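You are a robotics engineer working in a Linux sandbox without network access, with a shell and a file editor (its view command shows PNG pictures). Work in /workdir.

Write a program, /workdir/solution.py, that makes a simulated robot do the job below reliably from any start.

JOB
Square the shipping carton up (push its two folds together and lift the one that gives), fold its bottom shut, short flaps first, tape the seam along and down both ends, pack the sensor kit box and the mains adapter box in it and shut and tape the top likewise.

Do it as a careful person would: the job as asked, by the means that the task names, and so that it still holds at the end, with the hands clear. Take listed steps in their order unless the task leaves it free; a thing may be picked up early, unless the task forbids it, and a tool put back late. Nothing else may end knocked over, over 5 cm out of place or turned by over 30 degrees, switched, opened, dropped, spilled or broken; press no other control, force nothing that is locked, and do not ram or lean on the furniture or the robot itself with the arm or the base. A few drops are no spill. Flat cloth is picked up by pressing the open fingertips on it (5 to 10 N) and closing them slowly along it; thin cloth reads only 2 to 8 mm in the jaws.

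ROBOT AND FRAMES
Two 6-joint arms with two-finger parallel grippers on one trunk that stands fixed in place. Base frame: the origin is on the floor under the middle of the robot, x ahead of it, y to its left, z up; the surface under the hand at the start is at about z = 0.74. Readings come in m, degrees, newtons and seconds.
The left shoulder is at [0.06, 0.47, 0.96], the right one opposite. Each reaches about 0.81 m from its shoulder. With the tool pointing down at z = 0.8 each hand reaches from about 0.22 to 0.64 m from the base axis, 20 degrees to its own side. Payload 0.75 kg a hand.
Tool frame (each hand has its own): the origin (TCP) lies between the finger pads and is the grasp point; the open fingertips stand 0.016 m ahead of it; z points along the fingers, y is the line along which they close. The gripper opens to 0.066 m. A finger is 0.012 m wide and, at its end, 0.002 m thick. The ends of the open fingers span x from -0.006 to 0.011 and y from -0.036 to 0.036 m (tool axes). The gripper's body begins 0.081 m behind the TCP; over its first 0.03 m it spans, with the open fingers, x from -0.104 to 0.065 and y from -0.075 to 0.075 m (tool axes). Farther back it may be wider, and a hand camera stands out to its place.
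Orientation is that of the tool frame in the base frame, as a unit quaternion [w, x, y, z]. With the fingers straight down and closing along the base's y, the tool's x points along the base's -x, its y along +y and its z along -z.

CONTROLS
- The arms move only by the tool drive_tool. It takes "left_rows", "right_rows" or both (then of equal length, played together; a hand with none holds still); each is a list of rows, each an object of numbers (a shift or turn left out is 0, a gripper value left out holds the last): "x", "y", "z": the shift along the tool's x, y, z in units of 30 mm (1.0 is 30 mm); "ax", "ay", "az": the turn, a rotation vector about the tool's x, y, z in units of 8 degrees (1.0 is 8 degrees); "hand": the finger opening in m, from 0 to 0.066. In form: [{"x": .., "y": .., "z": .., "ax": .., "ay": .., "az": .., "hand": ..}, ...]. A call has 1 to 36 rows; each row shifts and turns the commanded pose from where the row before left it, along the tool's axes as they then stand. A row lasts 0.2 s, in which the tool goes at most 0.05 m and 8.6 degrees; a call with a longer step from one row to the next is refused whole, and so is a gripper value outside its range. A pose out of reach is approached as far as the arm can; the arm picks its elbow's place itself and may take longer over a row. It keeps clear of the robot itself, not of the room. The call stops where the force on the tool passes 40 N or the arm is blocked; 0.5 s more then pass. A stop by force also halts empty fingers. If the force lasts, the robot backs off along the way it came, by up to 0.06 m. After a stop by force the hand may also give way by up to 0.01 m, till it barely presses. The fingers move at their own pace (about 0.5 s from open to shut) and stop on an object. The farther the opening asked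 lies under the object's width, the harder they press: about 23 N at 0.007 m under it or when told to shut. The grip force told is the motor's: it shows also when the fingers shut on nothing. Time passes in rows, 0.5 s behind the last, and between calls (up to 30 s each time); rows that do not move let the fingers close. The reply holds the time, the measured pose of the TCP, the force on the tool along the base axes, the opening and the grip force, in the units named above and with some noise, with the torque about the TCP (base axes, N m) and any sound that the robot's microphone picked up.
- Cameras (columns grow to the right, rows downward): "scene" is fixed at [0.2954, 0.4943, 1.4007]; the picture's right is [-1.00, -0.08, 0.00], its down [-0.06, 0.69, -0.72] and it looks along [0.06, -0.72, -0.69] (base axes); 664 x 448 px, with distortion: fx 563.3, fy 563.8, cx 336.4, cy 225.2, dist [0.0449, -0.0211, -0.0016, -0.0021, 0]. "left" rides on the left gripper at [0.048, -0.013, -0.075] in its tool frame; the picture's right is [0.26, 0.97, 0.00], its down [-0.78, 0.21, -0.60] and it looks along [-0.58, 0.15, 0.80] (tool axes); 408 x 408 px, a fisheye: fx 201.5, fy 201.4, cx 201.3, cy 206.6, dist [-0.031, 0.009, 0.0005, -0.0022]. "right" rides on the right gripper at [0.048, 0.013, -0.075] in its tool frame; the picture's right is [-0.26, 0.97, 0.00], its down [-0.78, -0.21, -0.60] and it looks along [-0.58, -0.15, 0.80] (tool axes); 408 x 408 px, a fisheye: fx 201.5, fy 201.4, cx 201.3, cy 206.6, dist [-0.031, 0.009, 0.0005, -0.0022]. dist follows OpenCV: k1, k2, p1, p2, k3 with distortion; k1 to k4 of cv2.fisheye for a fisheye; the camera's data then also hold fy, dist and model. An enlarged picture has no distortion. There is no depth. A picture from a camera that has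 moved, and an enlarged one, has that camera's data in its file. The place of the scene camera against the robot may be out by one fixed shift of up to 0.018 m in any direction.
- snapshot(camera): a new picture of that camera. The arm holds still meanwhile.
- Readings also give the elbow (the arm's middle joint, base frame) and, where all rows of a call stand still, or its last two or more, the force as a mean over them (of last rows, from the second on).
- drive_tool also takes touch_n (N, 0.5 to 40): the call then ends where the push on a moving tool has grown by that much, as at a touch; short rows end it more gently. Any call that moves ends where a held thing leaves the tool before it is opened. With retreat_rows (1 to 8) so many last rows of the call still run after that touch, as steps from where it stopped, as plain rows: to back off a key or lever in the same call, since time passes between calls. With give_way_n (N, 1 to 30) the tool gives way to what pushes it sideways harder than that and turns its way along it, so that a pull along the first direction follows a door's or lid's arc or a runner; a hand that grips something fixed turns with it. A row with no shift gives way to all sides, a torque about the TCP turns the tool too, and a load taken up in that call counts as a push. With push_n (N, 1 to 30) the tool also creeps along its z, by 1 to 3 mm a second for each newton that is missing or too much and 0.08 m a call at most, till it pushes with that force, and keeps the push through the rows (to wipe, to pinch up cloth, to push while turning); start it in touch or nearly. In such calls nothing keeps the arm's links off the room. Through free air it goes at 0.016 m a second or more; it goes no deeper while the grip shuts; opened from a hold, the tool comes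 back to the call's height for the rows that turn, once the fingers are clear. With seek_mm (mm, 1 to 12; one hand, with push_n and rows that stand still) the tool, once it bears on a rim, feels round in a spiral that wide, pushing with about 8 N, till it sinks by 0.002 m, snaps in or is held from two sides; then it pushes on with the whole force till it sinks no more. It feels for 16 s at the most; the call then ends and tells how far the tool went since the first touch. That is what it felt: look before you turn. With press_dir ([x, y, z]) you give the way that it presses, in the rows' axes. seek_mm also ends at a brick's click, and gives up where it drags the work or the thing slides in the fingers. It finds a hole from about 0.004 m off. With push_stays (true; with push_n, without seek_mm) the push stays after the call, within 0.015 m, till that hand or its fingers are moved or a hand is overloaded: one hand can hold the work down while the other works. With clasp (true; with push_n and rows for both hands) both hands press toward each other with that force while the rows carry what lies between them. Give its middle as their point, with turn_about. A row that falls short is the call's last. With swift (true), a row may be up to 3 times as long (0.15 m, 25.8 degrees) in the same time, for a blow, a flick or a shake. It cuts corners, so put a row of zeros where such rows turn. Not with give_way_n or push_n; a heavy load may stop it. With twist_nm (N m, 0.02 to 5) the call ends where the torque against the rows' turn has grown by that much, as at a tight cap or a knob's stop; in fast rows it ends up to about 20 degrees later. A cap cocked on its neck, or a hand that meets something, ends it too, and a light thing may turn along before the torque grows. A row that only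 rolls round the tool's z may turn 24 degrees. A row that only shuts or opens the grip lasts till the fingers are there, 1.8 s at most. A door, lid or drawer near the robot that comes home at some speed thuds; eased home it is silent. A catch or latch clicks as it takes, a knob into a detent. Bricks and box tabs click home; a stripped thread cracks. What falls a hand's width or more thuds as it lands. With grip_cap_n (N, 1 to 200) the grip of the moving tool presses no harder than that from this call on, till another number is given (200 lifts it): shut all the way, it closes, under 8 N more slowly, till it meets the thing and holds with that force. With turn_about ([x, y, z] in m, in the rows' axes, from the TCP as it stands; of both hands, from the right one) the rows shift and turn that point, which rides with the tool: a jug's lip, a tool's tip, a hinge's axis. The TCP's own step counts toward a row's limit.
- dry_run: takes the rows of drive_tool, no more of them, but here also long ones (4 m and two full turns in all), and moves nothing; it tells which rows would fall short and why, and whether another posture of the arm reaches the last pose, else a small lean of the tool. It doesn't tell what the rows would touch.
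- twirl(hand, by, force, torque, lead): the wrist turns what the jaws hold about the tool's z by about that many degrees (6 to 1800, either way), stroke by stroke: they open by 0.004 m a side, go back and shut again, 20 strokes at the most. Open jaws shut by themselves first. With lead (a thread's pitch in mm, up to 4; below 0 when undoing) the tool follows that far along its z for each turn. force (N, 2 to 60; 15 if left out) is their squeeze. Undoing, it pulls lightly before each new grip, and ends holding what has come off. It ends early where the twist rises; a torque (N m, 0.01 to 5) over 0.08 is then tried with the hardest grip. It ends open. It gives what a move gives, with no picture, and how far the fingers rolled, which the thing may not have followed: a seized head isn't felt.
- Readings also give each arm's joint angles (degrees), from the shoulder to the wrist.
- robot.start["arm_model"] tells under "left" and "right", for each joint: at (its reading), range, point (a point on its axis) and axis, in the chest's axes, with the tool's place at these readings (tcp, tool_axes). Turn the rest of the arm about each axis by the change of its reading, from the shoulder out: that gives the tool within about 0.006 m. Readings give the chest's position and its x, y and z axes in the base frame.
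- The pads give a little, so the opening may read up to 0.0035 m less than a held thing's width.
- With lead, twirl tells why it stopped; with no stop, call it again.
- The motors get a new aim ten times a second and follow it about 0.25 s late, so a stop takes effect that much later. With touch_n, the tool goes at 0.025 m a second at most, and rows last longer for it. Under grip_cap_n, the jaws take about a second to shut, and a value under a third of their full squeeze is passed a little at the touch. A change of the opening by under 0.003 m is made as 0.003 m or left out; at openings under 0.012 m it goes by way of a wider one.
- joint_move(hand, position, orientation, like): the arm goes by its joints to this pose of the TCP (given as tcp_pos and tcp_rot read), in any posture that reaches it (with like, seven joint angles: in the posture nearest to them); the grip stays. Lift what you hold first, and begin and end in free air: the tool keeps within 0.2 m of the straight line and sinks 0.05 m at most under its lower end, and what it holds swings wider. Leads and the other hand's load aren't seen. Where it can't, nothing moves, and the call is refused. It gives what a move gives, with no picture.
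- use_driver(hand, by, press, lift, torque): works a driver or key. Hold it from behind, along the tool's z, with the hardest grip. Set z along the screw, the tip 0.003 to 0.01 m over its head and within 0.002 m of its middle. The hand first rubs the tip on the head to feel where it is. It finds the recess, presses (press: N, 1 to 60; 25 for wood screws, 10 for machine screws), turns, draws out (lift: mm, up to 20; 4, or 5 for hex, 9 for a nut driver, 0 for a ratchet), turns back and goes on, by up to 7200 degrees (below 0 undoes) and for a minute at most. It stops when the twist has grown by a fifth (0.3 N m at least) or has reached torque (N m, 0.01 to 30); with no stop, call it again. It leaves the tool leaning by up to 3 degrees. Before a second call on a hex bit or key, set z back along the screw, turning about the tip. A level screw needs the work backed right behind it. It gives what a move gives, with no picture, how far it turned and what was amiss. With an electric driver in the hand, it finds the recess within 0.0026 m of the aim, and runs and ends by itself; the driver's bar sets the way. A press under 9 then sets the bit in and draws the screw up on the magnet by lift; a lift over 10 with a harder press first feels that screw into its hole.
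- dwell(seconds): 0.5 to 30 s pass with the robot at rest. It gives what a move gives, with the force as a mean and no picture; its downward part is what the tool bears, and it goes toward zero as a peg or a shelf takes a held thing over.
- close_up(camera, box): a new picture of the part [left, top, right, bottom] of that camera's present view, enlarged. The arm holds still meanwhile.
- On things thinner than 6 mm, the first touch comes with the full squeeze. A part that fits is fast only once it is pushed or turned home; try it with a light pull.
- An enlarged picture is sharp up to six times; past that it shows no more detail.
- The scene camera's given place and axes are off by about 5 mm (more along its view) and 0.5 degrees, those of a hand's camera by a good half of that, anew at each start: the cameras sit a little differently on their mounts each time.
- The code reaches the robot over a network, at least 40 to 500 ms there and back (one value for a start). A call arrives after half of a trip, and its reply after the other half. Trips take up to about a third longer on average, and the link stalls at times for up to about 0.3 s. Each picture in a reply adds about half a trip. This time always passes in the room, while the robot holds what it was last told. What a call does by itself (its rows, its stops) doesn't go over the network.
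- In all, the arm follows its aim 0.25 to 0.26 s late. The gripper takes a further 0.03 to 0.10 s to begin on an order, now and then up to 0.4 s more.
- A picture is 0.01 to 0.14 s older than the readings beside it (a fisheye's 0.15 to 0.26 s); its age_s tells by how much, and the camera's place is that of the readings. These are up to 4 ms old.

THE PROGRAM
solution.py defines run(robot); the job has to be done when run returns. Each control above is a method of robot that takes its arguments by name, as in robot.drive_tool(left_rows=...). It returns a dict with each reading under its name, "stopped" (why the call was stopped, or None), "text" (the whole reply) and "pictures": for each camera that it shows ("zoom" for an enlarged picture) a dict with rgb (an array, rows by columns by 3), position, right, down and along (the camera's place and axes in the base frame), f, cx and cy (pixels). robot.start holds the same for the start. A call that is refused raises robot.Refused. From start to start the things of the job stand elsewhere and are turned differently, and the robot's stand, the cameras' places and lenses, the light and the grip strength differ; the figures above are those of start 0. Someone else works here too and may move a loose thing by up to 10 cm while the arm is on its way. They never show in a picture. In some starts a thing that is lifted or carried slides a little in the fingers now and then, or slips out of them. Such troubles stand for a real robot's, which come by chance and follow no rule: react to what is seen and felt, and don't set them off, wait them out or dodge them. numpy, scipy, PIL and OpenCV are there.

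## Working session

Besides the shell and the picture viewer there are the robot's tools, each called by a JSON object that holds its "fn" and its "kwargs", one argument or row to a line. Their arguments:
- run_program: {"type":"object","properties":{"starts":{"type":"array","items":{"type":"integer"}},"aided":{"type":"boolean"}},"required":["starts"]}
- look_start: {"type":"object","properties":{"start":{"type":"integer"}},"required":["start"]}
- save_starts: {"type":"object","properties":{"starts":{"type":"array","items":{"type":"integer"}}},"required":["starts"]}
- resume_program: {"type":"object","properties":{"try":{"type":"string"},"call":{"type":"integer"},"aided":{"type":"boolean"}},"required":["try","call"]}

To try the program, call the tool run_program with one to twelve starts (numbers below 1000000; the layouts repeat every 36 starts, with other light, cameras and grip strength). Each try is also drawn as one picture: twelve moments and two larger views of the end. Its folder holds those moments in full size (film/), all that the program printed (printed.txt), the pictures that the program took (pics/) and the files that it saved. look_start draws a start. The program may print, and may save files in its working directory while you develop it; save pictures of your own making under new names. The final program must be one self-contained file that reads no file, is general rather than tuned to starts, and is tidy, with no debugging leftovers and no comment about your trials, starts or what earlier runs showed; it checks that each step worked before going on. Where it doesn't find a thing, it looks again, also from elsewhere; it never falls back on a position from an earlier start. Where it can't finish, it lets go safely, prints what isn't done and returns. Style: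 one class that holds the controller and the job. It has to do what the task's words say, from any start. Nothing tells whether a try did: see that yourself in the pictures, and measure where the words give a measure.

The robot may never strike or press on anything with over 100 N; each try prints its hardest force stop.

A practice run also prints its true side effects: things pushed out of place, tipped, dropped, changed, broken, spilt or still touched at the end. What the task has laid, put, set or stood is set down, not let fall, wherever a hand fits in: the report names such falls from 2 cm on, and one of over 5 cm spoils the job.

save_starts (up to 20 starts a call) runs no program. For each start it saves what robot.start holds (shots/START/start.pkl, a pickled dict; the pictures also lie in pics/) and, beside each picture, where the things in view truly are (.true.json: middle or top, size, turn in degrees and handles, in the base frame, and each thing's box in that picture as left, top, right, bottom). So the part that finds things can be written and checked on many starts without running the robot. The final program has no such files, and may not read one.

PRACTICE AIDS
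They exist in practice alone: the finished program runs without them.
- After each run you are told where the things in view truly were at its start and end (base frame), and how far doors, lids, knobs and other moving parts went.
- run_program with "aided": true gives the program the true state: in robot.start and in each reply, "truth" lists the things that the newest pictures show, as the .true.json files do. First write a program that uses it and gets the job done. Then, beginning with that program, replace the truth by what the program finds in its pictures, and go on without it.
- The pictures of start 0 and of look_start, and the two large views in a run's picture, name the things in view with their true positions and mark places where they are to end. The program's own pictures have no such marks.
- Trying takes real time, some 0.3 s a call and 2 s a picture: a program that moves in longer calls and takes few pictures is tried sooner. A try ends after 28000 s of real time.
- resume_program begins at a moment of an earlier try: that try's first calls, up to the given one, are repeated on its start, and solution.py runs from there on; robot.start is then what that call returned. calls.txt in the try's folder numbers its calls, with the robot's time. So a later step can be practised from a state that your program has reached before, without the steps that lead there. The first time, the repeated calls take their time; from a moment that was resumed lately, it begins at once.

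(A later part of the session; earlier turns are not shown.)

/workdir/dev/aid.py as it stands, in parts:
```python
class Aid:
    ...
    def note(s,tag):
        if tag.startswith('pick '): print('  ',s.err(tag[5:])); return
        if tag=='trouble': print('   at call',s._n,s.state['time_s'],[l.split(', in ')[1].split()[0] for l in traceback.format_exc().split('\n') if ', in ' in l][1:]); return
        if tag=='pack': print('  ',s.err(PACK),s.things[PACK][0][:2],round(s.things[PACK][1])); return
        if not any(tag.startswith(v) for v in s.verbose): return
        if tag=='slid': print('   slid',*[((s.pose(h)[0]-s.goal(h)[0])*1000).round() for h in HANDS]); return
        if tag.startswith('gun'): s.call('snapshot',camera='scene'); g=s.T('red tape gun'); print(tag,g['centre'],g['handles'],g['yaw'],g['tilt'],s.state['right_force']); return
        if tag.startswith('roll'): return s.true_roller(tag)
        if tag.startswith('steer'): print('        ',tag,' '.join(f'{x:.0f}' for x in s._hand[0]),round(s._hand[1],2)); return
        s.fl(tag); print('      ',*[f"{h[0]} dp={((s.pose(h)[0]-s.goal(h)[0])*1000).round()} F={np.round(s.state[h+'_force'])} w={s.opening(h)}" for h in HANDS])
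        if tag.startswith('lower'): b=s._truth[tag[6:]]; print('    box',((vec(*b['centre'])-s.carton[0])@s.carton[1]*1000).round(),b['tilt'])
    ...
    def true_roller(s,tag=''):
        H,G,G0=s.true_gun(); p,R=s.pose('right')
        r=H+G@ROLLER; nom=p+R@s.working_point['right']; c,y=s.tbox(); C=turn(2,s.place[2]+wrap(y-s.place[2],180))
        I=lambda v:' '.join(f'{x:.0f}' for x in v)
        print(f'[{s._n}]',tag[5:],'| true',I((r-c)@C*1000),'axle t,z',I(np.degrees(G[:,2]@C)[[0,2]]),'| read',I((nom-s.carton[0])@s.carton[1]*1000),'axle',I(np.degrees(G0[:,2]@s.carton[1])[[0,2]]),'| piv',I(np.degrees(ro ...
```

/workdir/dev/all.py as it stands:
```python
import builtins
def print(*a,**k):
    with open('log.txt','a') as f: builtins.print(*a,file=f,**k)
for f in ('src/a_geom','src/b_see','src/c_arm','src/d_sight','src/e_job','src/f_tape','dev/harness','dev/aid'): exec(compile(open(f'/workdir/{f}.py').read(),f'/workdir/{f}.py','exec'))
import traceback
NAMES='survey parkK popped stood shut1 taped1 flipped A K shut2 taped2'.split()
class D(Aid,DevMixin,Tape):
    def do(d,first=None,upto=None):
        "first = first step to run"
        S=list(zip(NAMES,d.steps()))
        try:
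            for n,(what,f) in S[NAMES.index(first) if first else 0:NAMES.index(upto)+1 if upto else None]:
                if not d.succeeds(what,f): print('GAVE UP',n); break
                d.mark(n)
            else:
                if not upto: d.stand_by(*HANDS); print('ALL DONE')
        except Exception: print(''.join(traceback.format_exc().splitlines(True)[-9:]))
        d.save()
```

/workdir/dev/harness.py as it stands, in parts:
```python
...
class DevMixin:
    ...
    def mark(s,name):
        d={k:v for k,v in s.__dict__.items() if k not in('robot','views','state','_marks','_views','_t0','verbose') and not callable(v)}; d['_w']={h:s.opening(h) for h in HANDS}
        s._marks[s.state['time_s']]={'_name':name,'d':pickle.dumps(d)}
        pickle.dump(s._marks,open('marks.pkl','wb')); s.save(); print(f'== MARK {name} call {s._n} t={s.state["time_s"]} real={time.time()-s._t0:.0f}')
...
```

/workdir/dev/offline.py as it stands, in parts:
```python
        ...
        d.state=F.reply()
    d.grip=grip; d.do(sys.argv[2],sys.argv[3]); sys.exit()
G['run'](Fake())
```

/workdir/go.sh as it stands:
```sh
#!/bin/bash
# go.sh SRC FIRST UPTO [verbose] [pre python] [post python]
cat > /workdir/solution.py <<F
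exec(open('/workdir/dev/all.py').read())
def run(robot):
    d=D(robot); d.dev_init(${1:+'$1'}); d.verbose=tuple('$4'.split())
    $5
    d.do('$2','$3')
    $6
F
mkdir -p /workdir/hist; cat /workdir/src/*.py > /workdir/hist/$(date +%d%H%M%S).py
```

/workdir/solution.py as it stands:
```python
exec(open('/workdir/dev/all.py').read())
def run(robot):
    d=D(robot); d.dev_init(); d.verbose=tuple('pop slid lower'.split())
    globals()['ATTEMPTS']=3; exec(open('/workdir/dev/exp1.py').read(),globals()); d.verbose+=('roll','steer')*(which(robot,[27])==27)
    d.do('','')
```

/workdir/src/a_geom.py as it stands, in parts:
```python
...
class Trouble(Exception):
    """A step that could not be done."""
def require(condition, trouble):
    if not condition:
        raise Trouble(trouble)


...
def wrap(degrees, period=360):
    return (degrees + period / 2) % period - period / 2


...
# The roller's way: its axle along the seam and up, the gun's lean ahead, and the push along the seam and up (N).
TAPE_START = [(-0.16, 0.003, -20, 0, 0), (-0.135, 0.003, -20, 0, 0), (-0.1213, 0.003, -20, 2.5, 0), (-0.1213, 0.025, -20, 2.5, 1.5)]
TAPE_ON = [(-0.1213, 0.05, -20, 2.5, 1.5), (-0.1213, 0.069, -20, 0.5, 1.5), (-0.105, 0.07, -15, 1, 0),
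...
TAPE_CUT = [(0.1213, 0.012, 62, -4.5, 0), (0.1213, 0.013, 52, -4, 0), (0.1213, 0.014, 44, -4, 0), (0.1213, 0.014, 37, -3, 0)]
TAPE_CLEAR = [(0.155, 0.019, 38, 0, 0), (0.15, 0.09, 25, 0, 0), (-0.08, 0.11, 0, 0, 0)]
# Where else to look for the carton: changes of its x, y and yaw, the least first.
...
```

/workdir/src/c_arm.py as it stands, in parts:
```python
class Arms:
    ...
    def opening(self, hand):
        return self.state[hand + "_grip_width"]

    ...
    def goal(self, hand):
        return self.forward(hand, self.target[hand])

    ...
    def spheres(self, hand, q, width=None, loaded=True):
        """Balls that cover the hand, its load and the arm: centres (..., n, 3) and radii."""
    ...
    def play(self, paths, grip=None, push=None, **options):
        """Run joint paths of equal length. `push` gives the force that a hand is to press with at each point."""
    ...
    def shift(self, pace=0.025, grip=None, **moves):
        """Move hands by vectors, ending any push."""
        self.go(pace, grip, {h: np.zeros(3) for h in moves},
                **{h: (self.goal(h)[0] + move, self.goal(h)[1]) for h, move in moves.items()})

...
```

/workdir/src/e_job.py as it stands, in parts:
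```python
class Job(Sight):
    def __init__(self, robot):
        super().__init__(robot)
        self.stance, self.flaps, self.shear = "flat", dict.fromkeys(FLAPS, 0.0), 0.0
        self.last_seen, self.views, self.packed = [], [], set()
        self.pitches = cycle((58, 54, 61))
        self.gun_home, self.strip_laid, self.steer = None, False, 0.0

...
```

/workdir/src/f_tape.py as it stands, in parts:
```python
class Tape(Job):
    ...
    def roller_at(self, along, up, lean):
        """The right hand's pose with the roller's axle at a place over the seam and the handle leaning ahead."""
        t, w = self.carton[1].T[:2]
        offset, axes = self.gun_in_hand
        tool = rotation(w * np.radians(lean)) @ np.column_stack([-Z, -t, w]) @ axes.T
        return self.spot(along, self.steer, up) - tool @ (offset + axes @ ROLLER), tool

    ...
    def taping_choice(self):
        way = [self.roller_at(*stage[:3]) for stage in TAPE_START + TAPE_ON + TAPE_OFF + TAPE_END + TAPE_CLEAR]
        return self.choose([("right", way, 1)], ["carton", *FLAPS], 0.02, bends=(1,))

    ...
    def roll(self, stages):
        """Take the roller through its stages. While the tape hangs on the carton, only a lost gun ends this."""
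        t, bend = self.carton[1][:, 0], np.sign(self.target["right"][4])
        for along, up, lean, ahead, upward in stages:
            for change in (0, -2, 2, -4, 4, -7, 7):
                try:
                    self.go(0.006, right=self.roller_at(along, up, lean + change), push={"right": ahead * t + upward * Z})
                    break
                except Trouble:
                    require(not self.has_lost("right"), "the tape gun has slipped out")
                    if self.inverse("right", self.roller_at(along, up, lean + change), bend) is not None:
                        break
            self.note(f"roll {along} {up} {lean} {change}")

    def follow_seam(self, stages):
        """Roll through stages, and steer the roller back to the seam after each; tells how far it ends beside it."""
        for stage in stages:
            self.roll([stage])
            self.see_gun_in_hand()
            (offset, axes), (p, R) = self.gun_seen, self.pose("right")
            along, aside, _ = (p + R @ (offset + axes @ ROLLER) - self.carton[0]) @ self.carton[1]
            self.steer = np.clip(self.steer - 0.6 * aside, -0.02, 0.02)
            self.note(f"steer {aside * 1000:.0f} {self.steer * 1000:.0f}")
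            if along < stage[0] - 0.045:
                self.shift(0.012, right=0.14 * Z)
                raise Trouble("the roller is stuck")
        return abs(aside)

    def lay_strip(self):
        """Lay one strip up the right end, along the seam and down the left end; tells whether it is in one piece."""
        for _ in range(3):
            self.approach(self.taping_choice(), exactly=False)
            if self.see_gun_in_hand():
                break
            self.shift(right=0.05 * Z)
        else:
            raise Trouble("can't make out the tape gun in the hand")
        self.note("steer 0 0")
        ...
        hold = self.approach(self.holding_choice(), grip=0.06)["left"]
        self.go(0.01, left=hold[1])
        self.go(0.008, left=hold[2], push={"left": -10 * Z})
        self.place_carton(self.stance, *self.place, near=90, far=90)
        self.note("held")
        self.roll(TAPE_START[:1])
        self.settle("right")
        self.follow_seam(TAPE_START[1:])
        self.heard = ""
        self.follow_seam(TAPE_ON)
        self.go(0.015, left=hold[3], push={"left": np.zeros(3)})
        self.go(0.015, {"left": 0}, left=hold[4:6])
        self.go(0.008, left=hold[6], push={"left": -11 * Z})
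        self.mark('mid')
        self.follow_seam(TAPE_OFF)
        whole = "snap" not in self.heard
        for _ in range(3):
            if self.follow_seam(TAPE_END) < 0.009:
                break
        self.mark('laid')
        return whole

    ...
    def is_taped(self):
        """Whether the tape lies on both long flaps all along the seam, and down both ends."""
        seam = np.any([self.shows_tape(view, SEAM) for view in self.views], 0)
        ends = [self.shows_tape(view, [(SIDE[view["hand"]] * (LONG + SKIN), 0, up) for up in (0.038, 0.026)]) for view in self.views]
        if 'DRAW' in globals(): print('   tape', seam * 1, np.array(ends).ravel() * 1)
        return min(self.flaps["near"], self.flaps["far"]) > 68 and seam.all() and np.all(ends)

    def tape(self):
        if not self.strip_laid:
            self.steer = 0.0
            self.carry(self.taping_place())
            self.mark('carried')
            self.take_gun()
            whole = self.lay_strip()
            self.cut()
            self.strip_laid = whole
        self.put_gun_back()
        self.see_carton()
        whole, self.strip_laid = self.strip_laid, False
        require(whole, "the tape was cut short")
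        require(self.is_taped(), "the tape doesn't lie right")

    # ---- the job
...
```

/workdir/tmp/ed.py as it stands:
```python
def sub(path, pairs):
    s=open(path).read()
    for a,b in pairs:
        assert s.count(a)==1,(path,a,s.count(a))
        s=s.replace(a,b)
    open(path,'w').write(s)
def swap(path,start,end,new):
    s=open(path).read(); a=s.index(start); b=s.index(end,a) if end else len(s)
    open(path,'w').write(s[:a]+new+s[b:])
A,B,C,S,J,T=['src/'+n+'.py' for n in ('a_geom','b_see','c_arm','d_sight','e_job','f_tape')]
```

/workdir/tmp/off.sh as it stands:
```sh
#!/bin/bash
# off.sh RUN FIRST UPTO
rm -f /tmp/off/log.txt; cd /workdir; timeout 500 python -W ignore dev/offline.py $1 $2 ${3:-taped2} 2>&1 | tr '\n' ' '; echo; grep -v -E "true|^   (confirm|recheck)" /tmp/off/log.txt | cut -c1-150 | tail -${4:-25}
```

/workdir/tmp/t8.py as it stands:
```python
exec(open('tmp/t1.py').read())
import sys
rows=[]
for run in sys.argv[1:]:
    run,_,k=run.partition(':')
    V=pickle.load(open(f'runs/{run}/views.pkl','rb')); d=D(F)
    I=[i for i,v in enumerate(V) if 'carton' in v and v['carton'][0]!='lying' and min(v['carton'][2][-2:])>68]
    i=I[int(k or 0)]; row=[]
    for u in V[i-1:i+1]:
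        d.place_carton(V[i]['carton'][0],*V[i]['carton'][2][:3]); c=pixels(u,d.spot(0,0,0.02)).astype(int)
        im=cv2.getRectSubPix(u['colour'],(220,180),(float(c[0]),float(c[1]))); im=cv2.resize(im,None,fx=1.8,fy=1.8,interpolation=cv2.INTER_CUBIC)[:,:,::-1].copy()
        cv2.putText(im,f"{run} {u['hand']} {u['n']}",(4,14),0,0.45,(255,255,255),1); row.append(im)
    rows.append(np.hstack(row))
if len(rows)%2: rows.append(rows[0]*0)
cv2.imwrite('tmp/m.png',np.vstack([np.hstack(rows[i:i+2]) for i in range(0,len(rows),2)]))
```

View /workdir/tmp/m.png

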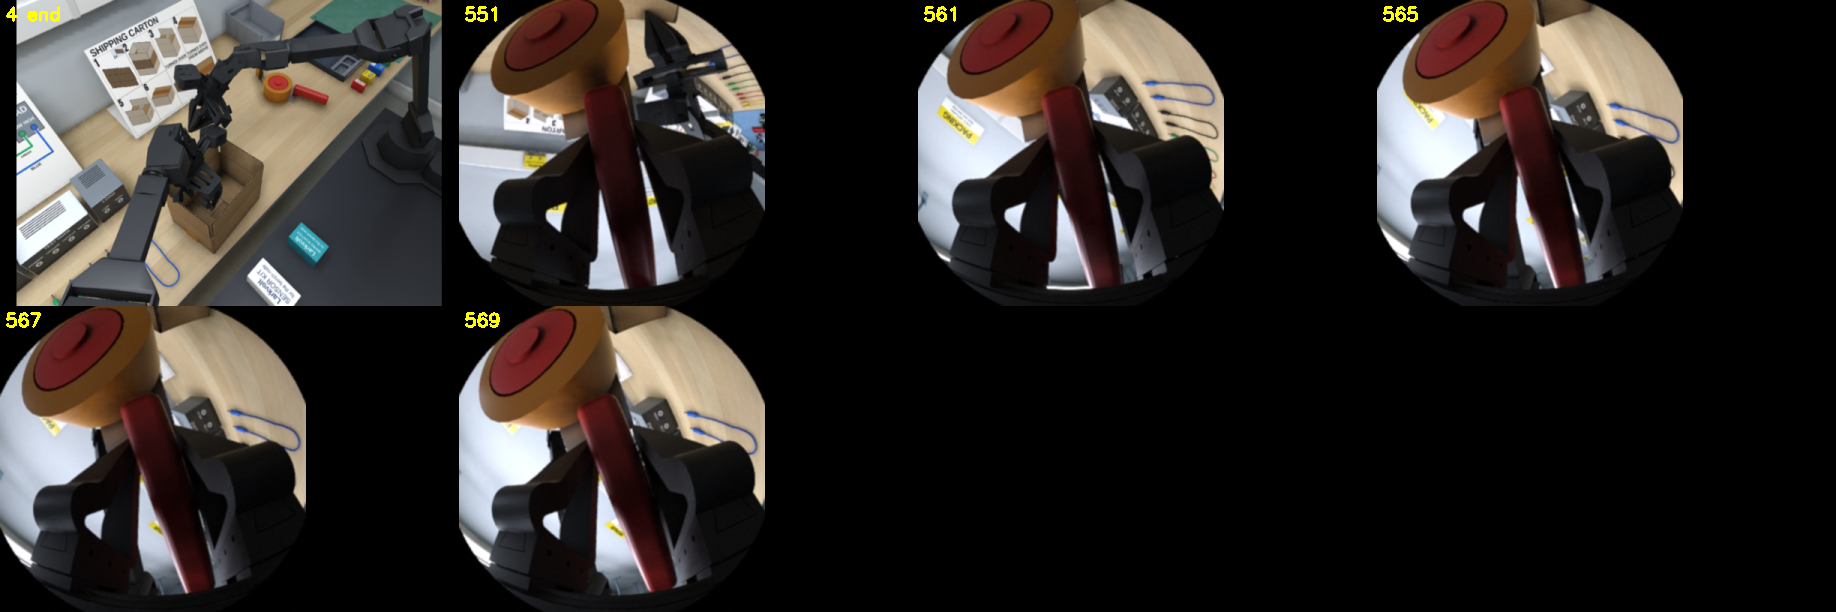

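```bash
cd /workdir; cat > tmp/e.py <<'E'
from ed import *
swap(A,"TAPE_START =","TAPE_CLEAR =",'''TAPE_START = [(-0.16, 0.003, -40, 0, 0), (-0.135, 0.003, -40, 0, 0), (-0.1213, 0.003, -40, 5, 0), (-0.1213, 0.022, -40, 5, 1.5)]
TAPE_ON = [(-0.1213, 0.042, -34, 5, 1.5), (-0.1213, 0.055, -26, 2.5, 1.5), (-0.1213, 0.069, -20, 0.5, 1.5), (-0.105, 0.07, -15, 1, 0),
           (-0.095, 0.0648, -10, 1, -5), (-0.06, 0.0648, 0, 1, -6), (-0.02, 0.0648, 15, 1, -6)]
TAPE_OFF = [(0.01, 0.0648, 19, 1, -6), (0.04, 0.0648, 23, 0.5, -5.5), (0.07, 0.0648, 28, 0.5, -5), (0.097, 0.0648, 38, 0, -4),
            (0.111, 0.065, 46, 0, -2), (0.1218, 0.056, 53, -1, -0.5), (0.1213, 0.049, 58, -6.5, 0), (0.1213, 0.038, 62, -6.5, 0)]
TAPE_END = [(0.1213, 0.028, 62, -6.5, 0), (0.1213, 0.019, 62, -6.5, 0)]
TAPE_CUT = [(0.1213, 0.012, 62, -6.5, 0), (0.1213, 0.013, 52, -4, 0), (0.1213, 0.014, 44, -4, 0), (0.1213, 0.014, 37, -3, 0)]
''')
sub(T,[('''                    self.go(0.006, right=self.roller_at(along, up, lean + change), push={"right": ahead * t + upward * Z})
''','''                    self.go(0.006, left=self.goal("left"), right=self.roller_at(along, up, lean + change),
                            push={"left": self.push["left"] * Z - 0.6 * ahead * t, "right": ahead * t + upward * Z})
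''')])
sub('dev/aid.py',[("round(wrap(y-s.place[2],180)),s.heard","round(wrap(y-s.place[2],180)),'w',round(1e3*s.opening('right'),1),s.heard")])
E
PYTHONPATH=tmp python tmp/e.py; ./go.sh 108_start0 taped1 taped1 "roll" "globals()['ATTEMPTS']=1; d.carry=lambda *a:None; d.taping_place=lambda:0"; grep "MARK carried" runs/108_start{0,24,27}/log.txt | head -9
```

```text
runs/108_start0/log.txt:== MARK carried call 219 t=378.5 real=666
runs/108_start0/log.txt:== MARK carried call 315 t=533.4 real=1019
runs/108_start0/log.txt:== MARK carried call 405 t=690.9 real=1385
runs/108_start24/log.txt:== MARK carried call 286 t=524.6 real=902
runs/108_start24/log.txt:== MARK carried call 380 t=685.3 real=1291
runs/108_start24/log.txt:== MARK carried call 471 t=846.9 real=1661
runs/108_start27/log.txt:== MARK carried call 222 t=446.5 real=700
runs/108_start27/log.txt:== MARK carried call 341 t=633.6 real=1125
runs/108_start27/log.txt:== MARK carried call 475 t=847.7 real=1582
```

{"fn": "resume_program", "kwargs": {
  "try": "108_start0",
  "call": 219,
  "aided": true
}}

```text
start 0: the program ran to its end; ended at 524 s after 103 calls; force stops 0; side effects: pk node is still touched; pk adapter is still touched; picture: runs/109_start0/film.png
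truly, at the start (base frame, m): shipping carton middle [0.322, -0.133, 0.742], turned -80.0 degrees; sensor kit box middle [0.477, 0.026, 0.76], turned 50.0 degrees; shipping carton inside top [0.278, -0.141, 0.818], turned -80.0 degrees; mains adapter box middle [0.329, 0.071, 0.76], turned -134.0 degrees; shipping carton back top flap middle [0.435, -0.266, 0.751], turned to 0.0 degrees (shut 90.0, open 0.0); shipping carton back wall middle [0.348, -0.281, 0.751], turned to 178.0 degrees (shut 90.0, open 0.0); shipping carton back bottom flap middle [0.26, -0.296, 0.751], turned to 0.0 degrees (shut 90.0, open 0.0); red tape gun middle [0.502, -0.491, 0.769], turned 17.0 degrees; blue patch lead middle [0.313, 0.172, 0.743]; shipping carton front top flap middle [0.41, -0.118, 0.742], turned to 0.0 degrees (shut 90.0, open 0.0); shipping carton left wall middle [0.317, -0.104, 0.748], turned to 2.0 degrees (shut 90.0, open 0.0); blue patch plug middle [0.422, 0.148, 0.746], turned -90.0 degrees; shipping carton left bottom flap middle [0.233, -0.118, 0.748], turned to 0.0 degrees (shut 90.0, open 0.0); shipping carton left top flap middle [0.401, -0.089, 0.748], turned to 0.0 degrees (shut 90.0, open 0.0); blue patch plug middle [0.422, 0.196, 0.746], turned -90.0 degrees; shipping carton front bottom flap middle [0.235, -0.148, 0.742], turned to 0.0 degrees (shut 90.0, open 0.0)
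truly, at the end (base frame, m): shipping carton middle [0.324, -0.196, 0.866], turned -52.0 degrees; sensor kit box middle [0.11, -0.049, 0.853], turned 60.0 degrees; shipping carton inside top [0.384, -0.149, 0.911], turned -52.0 degrees; mains adapter box middle [0.097, 0.083, 0.853], turned -179.0 degrees; shipping carton left bottom flap middle [0.342, -0.098, 0.912], turned to 91.4 degrees (shut 90.0, open 0.0); shipping carton right bottom flap middle [0.43, -0.204, 0.912], turned to 92.6 degrees (shut 90.0, open 0.0); shipping carton left wall middle [0.32, -0.067, 0.866], turned to 87.4 degrees (shut 90.0, open 0.0); shipping carton front bottom flap middle [0.354, -0.172, 0.917], turned to 90.3 degrees (shut 90.0, open 0.0); shipping carton right wall middle [0.452, -0.235, 0.866], turned to 87.4 degrees (shut 90.0, open 0.0); shipping carton back bottom flap middle [0.418, -0.13, 0.917], turned to 90.4 degrees (shut 90.0, open 0.0); shipping carton back wall middle [0.448, -0.106, 0.866], turned to 92.6 degrees (shut 90.0, open 0.0); shipping carton left top flap middle [0.32, -0.067, 0.782], turned to 0.0 degrees (shut 90.0, open 0.0); shipping carton right top flap middle [0.452, -0.235, 0.782], turned to 0.0 degrees (shut 90.0, open 0.0); shipping carton front top flap middle [0.324, -0.196, 0.778], turned to 0.0 degrees (shut 90.0, open 0.0); red tape gun middle [0.505, -0.491, 0.769], turned 17.0 degrees; shipping carton back top flap middle [0.448, -0.106, 0.778], turned to 0.3 degrees (shut 90.0, open 0.0)
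truly, parts that move: shipping carton back top flap turns from 90 (shut) to 0 (open) degrees: 0 at the start, -0.3 to 3 on the way, 0.3 at the end; shipping carton back wall turns from 90 (shut) to 0 (open) degrees: 178 at the start, 52.4 to 178 on the way, 92.6 at the end; shipping carton back bottom flap turns from 90 (shut) to 0 (open) degrees: 0 at the start, -1.5 to 90.4 on the way, 90.4 at the end; shipping carton front top flap turns from 90 (shut) to 0 (open) degrees: 0 at the start, -1.2 to 5.9 on the way, 0 at the end; shipping carton left wall turns from 90 (shut) to 0 (open) degrees: 2 at the start, 2 to 127.6 on the way, 87.4 at the end; shipping carton left bottom flap turns from 90 (shut) to 0 (open) degrees: 0 at the start, 0 to 172 on the way, 91.4 at the end; shipping carton left top flap turns from 90 (shut) to 0 (open) degrees: 0 at the start, 0 to 0 on the way, 0 at the end; shipping carton front bottom flap turns from 90 (shut) to 0 (open) degrees: 0 at the start, -1.5 to 90.4 on the way, 90.3 at the end
```

```bash
cd /workdir; cut -c1-180 runs/109*/log.txt
```

```text
restored 108_start0 carried 378.5 378.6 4.1
== MARK carried call 219 t=378.6 real=0
   recheck tape gun [ 0.4174 -0.5328 16.9024] 0.86
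   tape g err [-1.  2.] -0.1
   confirm [-2. -3.  1.] 0.72
[244] -0.16 0.003 -40 0 | true -165 4 -6 axle t,z 0 2 | read -161 8 -12 axle 0 2 | piv -0 -0 -1 F 6 6 -5 car -1 5 1 0 w 21.8 
[249] -0.135 0.003 -40 0 | true -141 -5 6 axle t,z 0 -0 | read -136 -0 2 axle 0 -0 | piv 0 0 0 F -7 -7 -4 car -1 5 1 0 w 21.8 
[252] -0.1213 0.003 -40 0 | true -125 -3 2 axle t,z 1 1 | read -111 2 7 axle -1 1 | piv 1 0 4 F -12 -6 -3 car 1 5 1 1 w 22.3  rip
[255] -0.1213 0.022 -40 0 | true -124 -2 18 axle t,z 1 2 | read -103 3 29 axle -1 1 | piv 2 0 6 F -5 -0 -9 car 3 4 1 0 w 23.0  rip
[258] -0.1213 0.042 -34 0 | true -124 -5 40 axle t,z 2 2 | read -102 0 50 axle -0 1 | piv 2 1 6 F -5 -0 -8 car 3 4 1 0 w 23.0 
[261] -0.1213 0.055 -26 0 | true -122 -6 57 axle t,z 2 1 | read -100 -2 64 axle -0 0 | piv 2 -0 5 F -5 -5 -3 car 3 4 1 0 w 22.9 
[264] -0.1213 0.069 -20 0 | true -127 -4 73 axle t,z 2 -0 | read -112 0 75 axle 0 -0 | piv 2 0 3 F -0 -1 -7 car 3 4 1 0 w 22.1 
[267] -0.105 0.07 -15 0 | true -104 -2 75 axle t,z 1 0 | read -92 2 75 axle -0 -0 | piv 1 -0 1 F -5 -7 -2 car 3 4 1 0 w 22.0 
[270] -0.095 0.0648 -10 0 | true -93 1 69 axle t,z 1 -0 | read -84 5 68 axle -1 -0 | piv 1 0 0 F -3 -5 3 car 3 4 1 0 w 21.8  rip
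[273] -0.06 0.0648 0 0 | true -56 2 69 axle t,z 1 0 | read -47 6 68 axle -1 0 | piv 1 0 0 F -2 -3 4 car 3 4 1 0 w 21.8  rip, rip
[276] -0.02 0.0648 15 0 | true -20 -1 70 axle t,z 2 0 | read -9 3 68 axle 1 -0 | piv 1 -0 0 F -3 5 3 car 3 4 1 0 w 21.8  rip, rip
== MARK mid call 280 t=457.1 real=184
[282] 0.01 0.0648 19 0 | true 11 -3 69 axle t,z 1 0 | read 21 2 67 axle 0 -0 | piv -0 -0 0 F -2 3 2 car 3 6 1 0 w 21.8  rip, rip
[285] 0.04 0.0648 23 0 | true 36 -5 69 axle t,z 2 0 | read 47 1 67 axle 1 -0 | piv 1 -0 1 F -4 4 2 car 3 6 1 0 w 21.8  rip
[288] 0.07 0.0648 28 0 | true 64 -6 69 axle t,z 2 0 | read 77 1 66 axle 1 0 | piv 0 -0 1 F -5 4 2 car 3 6 1 0 w 21.8  rip, rip
[291] 0.097 0.0648 38 0 | true 89 -7 68 axle t,z 1 1 | read 102 -1 64 axle 1 0 | piv -0 -0 1 F -7 6 -2 car 3 5 1 1 w 21.8  rip
[294] 0.111 0.065 46 0 | true 105 -7 68 axle t,z 1 1 | read 117 -0 62 axle -0 1 | piv -0 -0 2 F -7 6 -4 car 3 5 1 1 w 21.8  rip
[297] 0.1218 0.056 53 0 | true 108 -8 67 axle t,z 2 1 | read 119 -2 61 axle 0 1 | piv 0 -1 1 F -8 8 -2 car 3 5 1 1 w 21.8 
[300] 0.1213 0.049 58 0 | true 79 -9 68 axle t,z 4 3 | read 89 -3 61 axle 3 2 | piv -0 -1 2 F -6 6 -1 car 3 6 1 0 w 21.8  rip
[303] 0.1213 0.038 62 0 | true 70 -6 66 axle t,z 7 2 | read 85 -4 51 axle 4 2 | piv 1 -2 5 F -9 9 0 car 3 5 1 1 w 22.3  rip
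[306] 0.1213 0.028 62 0 | true 68 -5 65 axle t,z 7 2 | read 84 -5 46 axle 4 2 | piv 1 -3 6 F 7 -2 9 car 3 5 1 1 w 23.2 
Could not tape its bottom: a move lies out of reach.
   at call 307 478.1 ['tape', 'lay_strip', 'follow_seam', 'shift', 'go', 'require']
  !![311] heard: rip, snap
[322] inv true 386 -151 128 2 91 93 90 90 | guess 5 0 -0 | fit 2 3 -0 -2 -4 -3 -0 -0 [0.69 0.51]
GAVE UP taped1
```

```bash
cd /workdir; cat > tmp/e.py <<'E'
from ed import *
swap(A,"TAPE_OFF =","TAPE_CUT =",'''TAPE_OFF = [(0.01, 0.0648, 19, 1, -6), (0.04, 0.0648, 23, 1, -5.5), (0.07, 0.0648, 28, 1, -5), (0.095, 0.0648, 38, 0.5, -4.5)]
TAPE_EDGE = [(0.112, 0.063, 46, 0.5, -3)] + [(along, 0.054, 53, 0, -1) for along in (0.122, 0.13, 0.138, 0.146)]
TAPE_DOWN = [(0.1213, 0.046, 58, -6.5, 0), (0.1213, 0.036, 62, -6.5, 0)]
TAPE_END = [(0.1213, 0.027, 62, -6.5, 0), (0.1213, 0.018, 62, -6.5, 0)]
''')
sub(T,[("TAPE_OFF + TAPE_END + TAPE_CLEAR]","TAPE_OFF + TAPE_DOWN + TAPE_END + TAPE_CLEAR]"),
("tells how far it ends beside it.","gives its place on the carton."),
("            along, aside, _ = (p","            along, aside, up = (p"),
('''self.note(f"steer {aside * 1000:.0f} {self.steer * 1000:.0f}")''','''self.note(f"steer {along * 1000:.0f} {aside * 1000:.0f} {up * 1000:.0f} > {self.steer * 1000:.0f} |")'''),
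('''                self.shift(0.012, right=0.14 * Z)
''','''                self.roll([(along, 0.1, stage[2] / 2, 0, 0), TAPE_CLEAR[-1]])
'''),("        return abs(aside)","        return along, aside, up"),
('''        self.follow_seam(TAPE_OFF)
        whole = "snap" not in self.heard
        for _ in range(3):
            if self.follow_seam(TAPE_END) < 0.009:
''','''        top = self.follow_seam(TAPE_OFF)[2]
        for stage in TAPE_EDGE:
            if self.follow_seam([stage])[2] < top - 0.009:
                break
        self.follow_seam(TAPE_DOWN)
        whole = "snap" not in self.heard
        for _ in range(3):
            if abs(self.follow_seam(TAPE_END)[1]) < 0.009:
''')])
sub('dev/aid.py',[("print('        ',tag,' '.join(f'{x:.0f}' for x in s._hand[0]),round(s._hand[1],2))","print('        ',tag,round(s._hand[1],2),s.heard[getattr(s,'_h',0):]); s._h=len(s.heard)")])
E
PYTHONPATH=tmp python tmp/e.py; ./go.sh 108_start0 taped1 taped1 "roll steer" "globals()['ATTEMPTS']=1; d.carry=lambda *a:None; d.taping_place=lambda:0"
```

```text
(no output)
```

{"fn": "resume_program", "kwargs": {
  "try": "108_start0",
  "call": 219,
  "aided": true
}}

```text
start 0: the program ran to its end; ended at 538 s after 117 calls; force stops 0; side effects: pk node is still touched; pk adapter is still touched; picture: runs/110_start0/film.png
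truly, at the start (base frame, m): shipping carton middle [0.322, -0.133, 0.742], turned -80.0 degrees; sensor kit box middle [0.477, 0.026, 0.76], turned 50.0 degrees; shipping carton inside top [0.278, -0.141, 0.818], turned -80.0 degrees; mains adapter box middle [0.329, 0.071, 0.76], turned -134.0 degrees; shipping carton back top flap middle [0.435, -0.266, 0.751], turned to 0.0 degrees (shut 90.0, open 0.0); shipping carton back wall middle [0.348, -0.281, 0.751], turned to 178.0 degrees (shut 90.0, open 0.0); shipping carton back bottom flap middle [0.26, -0.296, 0.751], turned to 0.0 degrees (shut 90.0, open 0.0); red tape gun middle [0.502, -0.491, 0.769], turned 17.0 degrees; blue patch lead middle [0.313, 0.172, 0.743]; shipping carton front top flap middle [0.41, -0.118, 0.742], turned to 0.0 degrees (shut 90.0, open 0.0); shipping carton left wall middle [0.317, -0.104, 0.748], turned to 2.0 degrees (shut 90.0, open 0.0); blue patch plug middle [0.422, 0.148, 0.746], turned -90.0 degrees; shipping carton left bottom flap middle [0.233, -0.118, 0.748], turned to 0.0 degrees (shut 90.0, open 0.0); shipping carton left top flap middle [0.401, -0.089, 0.748], turned to 0.0 degrees (shut 90.0, open 0.0); blue patch plug middle [0.422, 0.196, 0.746], turned -90.0 degrees; shipping carton front bottom flap middle [0.235, -0.148, 0.742], turned to 0.0 degrees (shut 90.0, open 0.0)
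truly, at the end (base frame, m): shipping carton middle [0.328, -0.198, 0.866], turned -51.0 degrees; sensor kit box middle [0.11, -0.049, 0.853], turned 60.0 degrees; shipping carton inside top [0.387, -0.15, 0.911], turned -51.0 degrees; mains adapter box middle [0.097, 0.083, 0.853], turned -179.0 degrees; shipping carton left bottom flap middle [0.345, -0.1, 0.912], turned to 91.4 degrees (shut 90.0, open 0.0); shipping carton right bottom flap middle [0.434, -0.205, 0.912], turned to 92.6 degrees (shut 90.0, open 0.0); shipping carton left wall middle [0.322, -0.069, 0.866], turned to 87.4 degrees (shut 90.0, open 0.0); shipping carton front bottom flap middle [0.357, -0.174, 0.917], turned to 90.2 degrees (shut 90.0, open 0.0); shipping carton right wall middle [0.457, -0.235, 0.866], turned to 87.4 degrees (shut 90.0, open 0.0); shipping carton back bottom flap middle [0.421, -0.131, 0.917], turned to 90.4 degrees (shut 90.0, open 0.0); shipping carton back wall middle [0.451, -0.107, 0.866], turned to 92.6 degrees (shut 90.0, open 0.0); shipping carton left top flap middle [0.322, -0.069, 0.782], turned to 0.0 degrees (shut 90.0, open 0.0); shipping carton right top flap middle [0.456, -0.235, 0.782], turned to 0.0 degrees (shut 90.0, open 0.0); shipping carton front top flap middle [0.328, -0.198, 0.778], turned to 0.3 degrees (shut 90.0, open 0.0); red tape gun middle [0.505, -0.488, 0.769], turned 17.0 degrees; shipping carton back top flap middle [0.45, -0.107, 0.778], turned to 1.1 degrees (shut 90.0, open 0.0)
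truly, parts that move: shipping carton back top flap turns from 90 (shut) to 0 (open) degrees: 0 at the start, -0.1 to 1.3 on the way, 1.1 at the end; shipping carton back wall turns from 90 (shut) to 0 (open) degrees: 178 at the start, 92.6 to 178 on the way, 92.6 at the end; shipping carton back bottom flap turns from 90 (shut) to 0 (open) degrees: 0 at the start, 0 to 90.4 on the way, 90.4 at the end; shipping carton front top flap turns from 90 (shut) to 0 (open) degrees: 0 at the start, -1.2 to 0.4 on the way, 0.3 at the end; shipping carton left wall turns from 90 (shut) to 0 (open) degrees: 2 at the start, 2 to 87.4 on the way, 87.4 at the end; shipping carton left bottom flap turns from 90 (shut) to 0 (open) degrees: 0 at the start, 0 to 91.5 on the way, 91.4 at the end; shipping carton left top flap turns from 90 (shut) to 0 (open) degrees: 0 at the start, 0 to 0 on the way, 0 at the end; shipping carton front bottom flap turns from 90 (shut) to 0 (open) degrees: 0 at the start, 0 to 90.3 on the way, 90.2 at the end
```

```bash
cd /workdir; sed -n '/0.07 0.0648/,$p' runs/110*/log.txt | cut -c1-170; python -W ignore tmp/t8.py 110_start0 109_start0
```

```text
[287] 0.07 0.0648 28 0 | true 70 -6 69 axle t,z 1 0 | read 81 1 66 axle 0 0 | piv 0 -0 1 F -5 3 2 car 1 5 1 0 w 21.8  rip
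         steer 77 1 65 > -6 | 0.76 
[290] 0.095 0.0648 38 0 | true 90 -6 68 axle t,z 2 -0 | read 104 2 63 axle 0 0 | piv 1 -0 2 F -6 7 0 car 1 5 1 0 w 22.0  rip
         steer 97 1 64 > -6 | 0.76 
[293] 0.112 0.063 46 0 | true 107 -7 67 axle t,z 1 0 | read 119 -0 61 axle 0 0 | piv 1 -0 2 F -8 6 0 car 1 5 1 0 w 22.0  rip
         steer 112 -0 63 > -6 | 0.74 
[296] 0.122 0.054 53 0 | true 123 -3 57 axle t,z 0 2 | read 126 -1 57 axle -0 1 | piv -1 -1 0 F -6 6 -1 car 1 5 1 0 w 22.0 
         steer 133 5 50 > -9 | 0.62 
[299] 0.1213 0.046 58 0 | true 124 -5 28 axle t,z 3 2 | read 114 1 41 axle 1 3 | piv 2 -1 -6 F -3 9 -6 car -1 5 1 0 w 23.6  rip
         steer 128 1 25 > -10 | 0.7 
[302] 0.1213 0.036 62 0 | true 124 -6 16 axle t,z 4 2 | read 115 -2 31 axle 1 3 | piv 2 -2 -7 F -0 6 -5 car -1 5 1 0 w 23.6 
         steer 129 -1 12 > -9 | 0.69 
[305] 0.1213 0.027 62 0 | true 124 -8 3 axle t,z 3 2 | read 115 -3 18 axle 1 3 | piv 2 -1 -7 F 19 -8 -4 car -1 5 1 0 w 23.8  rip
         steer 128 -2 -1 > -8 | 0.7 
[308] 0.1213 0.018 62 0 | true 124 -7 -5 axle t,z 4 1 | read 114 -1 10 axle 1 3 | piv 3 -1 -7 F 19 -9 -4 car -1 4 1 1 w 23.8 
         steer 128 0 -9 > -8 | 0.69 
== MARK laid call 309 t=479.6 real=270
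[311] 0.1213 0.012 62 0 | true 125 -7 -9 axle t,z 4 1 | read 114 -0 5 axle 1 3 | piv 3 -1 -7 F 15 -6 -2 car -1 5 1 1 w 23.8 
[313] 0.1213 0.013 52 0 | true 124 -3 -6 axle t,z 5 2 | read 113 2 5 axle 2 3 | piv 2 -2 -6 F 13 -7 -3 car -1 5 1 0 w 23.8 
  !![314] heard: snap
[315] 0.1213 0.014 44 0 | true 125 -4 -3 axle t,z 4 2 | read 113 2 6 axle 1 3 | piv 2 -1 -6 F 13 -9 -4 car -1 5 1 0 w 23.6  snap
[317] 0.1213 0.014 37 0 | true 130 -5 4 axle t,z 3 2 | read 115 0 11 axle 1 2 | piv 2 -1 -7 F 9 -7 -2 car -1 5 1 0 w 23.6 
[319] 0.155 0.019 38 0 | true 177 -4 8 axle t,z 3 1 | read 162 4 15 axle 0 2 | piv 3 -1 -7 F -8 7 -7 car -1 5 1 0 w 23.6 
[321] 0.15 0.09 25 0 | true 172 -6 81 axle t,z 3 1 | read 158 3 84 axle -0 2 | piv 3 -0 -6 F 1 -0 -8 car -1 5 1 0 w 23.2 
[324] -0.08 0.11 0 0 | true -67 -4 112 axle t,z 1 1 | read -71 -2 112 axle -0 0 | piv 0 -1 -2 F 2 6 -9 car -1 5 1 0 w 22.0 
[336] inv true 390 -152 129 3 91 93 90 90 | guess 2 1 -1 | fit 2 2 -0 -3 -4 -3 -0 -0 [0.7  0.51]
   tape [1 1 1 1 1 1 1 1 1 1] [1 1 1 1]
== MARK taped1 call 336 t=537.9 real=404
```

View /workdir/tmp/m.png

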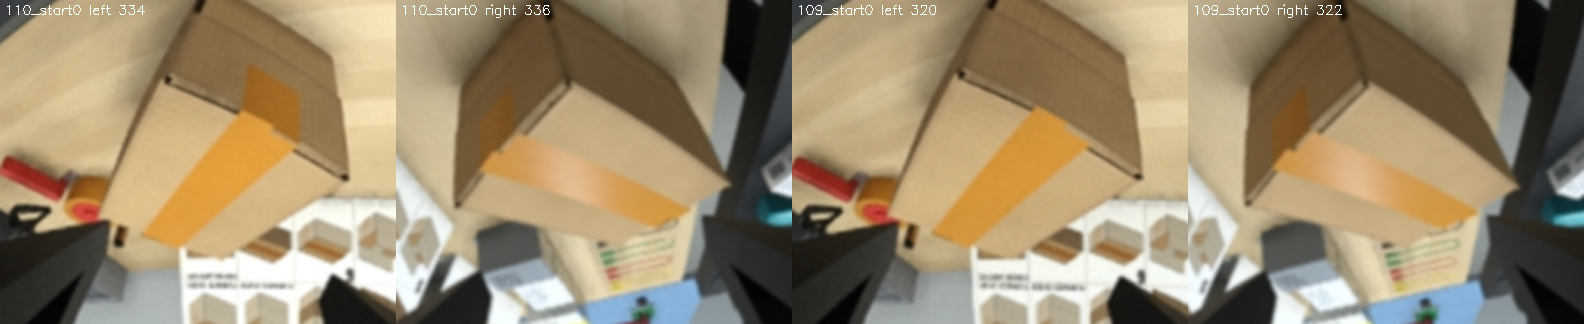

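```bash
cd /workdir; cat > tmp/e.py <<'E'
from ed import *
swap(A,"TAPE_START =","TAPE_CLEAR =",'''TAPE_START = [(-0.16, 0.003, -40, 0, 0), (-0.135, 0.003, -40, 0, 0)]
TAPE_UP = [(-0.1213, 0.003, -40, 5, 0), (-0.1213, 0.022, -40, 5, 1.5), (-0.1213, 0.042, -34, 5, 1.5)]
TAPE_ON = [(-0.1213, 0.055, -26, 2.5, 1.5), (-0.1213, 0.069, -20, 0.5, 1.5), (-0.105, 0.07, -15, 1, 0),
           (-0.095, 0.0648, -10, 1, -5), (-0.06, 0.0648, 0, 1, -6), (-0.02, 0.0648, 15, 1, -6)]
TAPE_OFF = [(0.01, 0.0648, 19, 1, -6), (0.04, 0.0648, 23, 1, -5.5), (0.07, 0.0648, 28, 1, -5), (0.095, 0.0648, 38, 0.5, -4.5)]
TAPE_EDGE = [(0.112, 0.063, 46, 0.5, -3)] + [(along, 0.054, 53, 0, -1) for along in (0.122, 0.13, 0.138, 0.146)]
TAPE_DOWN = [(0.1213, 0.05, 57, -5.5, -1), (0.1213, 0.04, 62, -6.5, 0), (0.1213, 0.03, 62, -6.5, 0), (0.1213, 0.018, 62, -6.5, 0)]
TAPE_CUT = [(0.1213, 0.012, 62, -6.5, 0), (0.1213, 0.013, 52, -4, 0), (0.1213, 0.014, 44, -4, 0), (0.1213, 0.014, 37, -3, 0)]
''')
sub(T,[("TAPE_START + TAPE_ON + TAPE_OFF + TAPE_DOWN + TAPE_END + TAPE_CLEAR]","TAPE_START + TAPE_UP + TAPE_ON + TAPE_OFF + TAPE_DOWN + TAPE_CLEAR]"),
('''    def lay_strip(self):
''','''    def tape_wall(self, stages):
        """Roll along an end wall, and again more firmly while the roll stays silent or the roller ends beside the seam."""
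        for _ in range(3):
            before = len(self.heard)
            _, aside, _ = self.follow_seam([(along, up, lean, ahead * self.firmness, upward) for along, up, lean, ahead, upward in stages])
            silent = "rip" not in self.heard[before:]
            if not silent and abs(aside) < 0.01:
                break
            self.firmness = min(self.firmness + 0.2 * silent, 1.5)

    def lay_strip(self):
'''),('''        self.heard = ""
        self.follow_seam(TAPE_ON)
''','''        self.heard = ""
        self.tape_wall(TAPE_UP)
        self.follow_seam(TAPE_ON)
'''),('''        self.follow_seam(TAPE_DOWN)
        whole = "snap" not in self.heard
        for _ in range(3):
            if abs(self.follow_seam(TAPE_END)[1]) < 0.009:
                break
        self.mark('laid')
        return whole
''','''        self.tape_wall(TAPE_DOWN)
        self.mark('laid')
        return "snap" not in self.heard
'''),('''        require(whole, "the tape was cut short")
        require(self.is_taped(), "the tape doesn't lie right")
''','''        if not (whole and self.is_taped()):
            self.firmness = min(self.firmness + 0.15, 1.5)
            raise Trouble("the tape doesn't lie right" if whole else "the tape was cut short")
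''')])
sub(J,[("self.gun_home, self.strip_laid, self.steer = None, False, 0.0","self.gun_home, self.strip_laid, self.steer, self.firmness = None, False, 0.0, 1.0")])
sub('dev/offline.py',[("    d.grip=grip;","""    play=d.play
    def spied(paths,*a,**k):
        n=len(next(iter(paths.values()))); q={h:np.array(paths.get(h,[d.target[h]]*n)) for h in HANDS}
        (A,ra),(B,rb)=(d.spheres(h,q[h]) for h in HANDS); g=(np.linalg.norm(A[:,:,None]-B[:,None],axis=-1)-ra[:,None]-rb); i=np.unravel_index(g.argmin(),g.shape)
        if g.min()<0.012: import inspect; print('NEAR',round(g.min()*1000),i[1:],[f.function for f in inspect.stack()[1:6] if f.function not in('go','succeeds','do')],'\\n')
        play(paths,*a,**k); d.heard+=' rip'*(d.push['right']@d.push['right']>20)
    d.play=spied
    d.grip=grip;""")])
E
PYTHONPATH=tmp python tmp/e.py; ./go.sh "" "" ""; tmp/off.sh 107_start4 parkK taped2 1 | sed 's/np.int64//g; s/  /\n/g'
```

```text
mark parkA 115 mark parkA 115 mark parkK 115 
```

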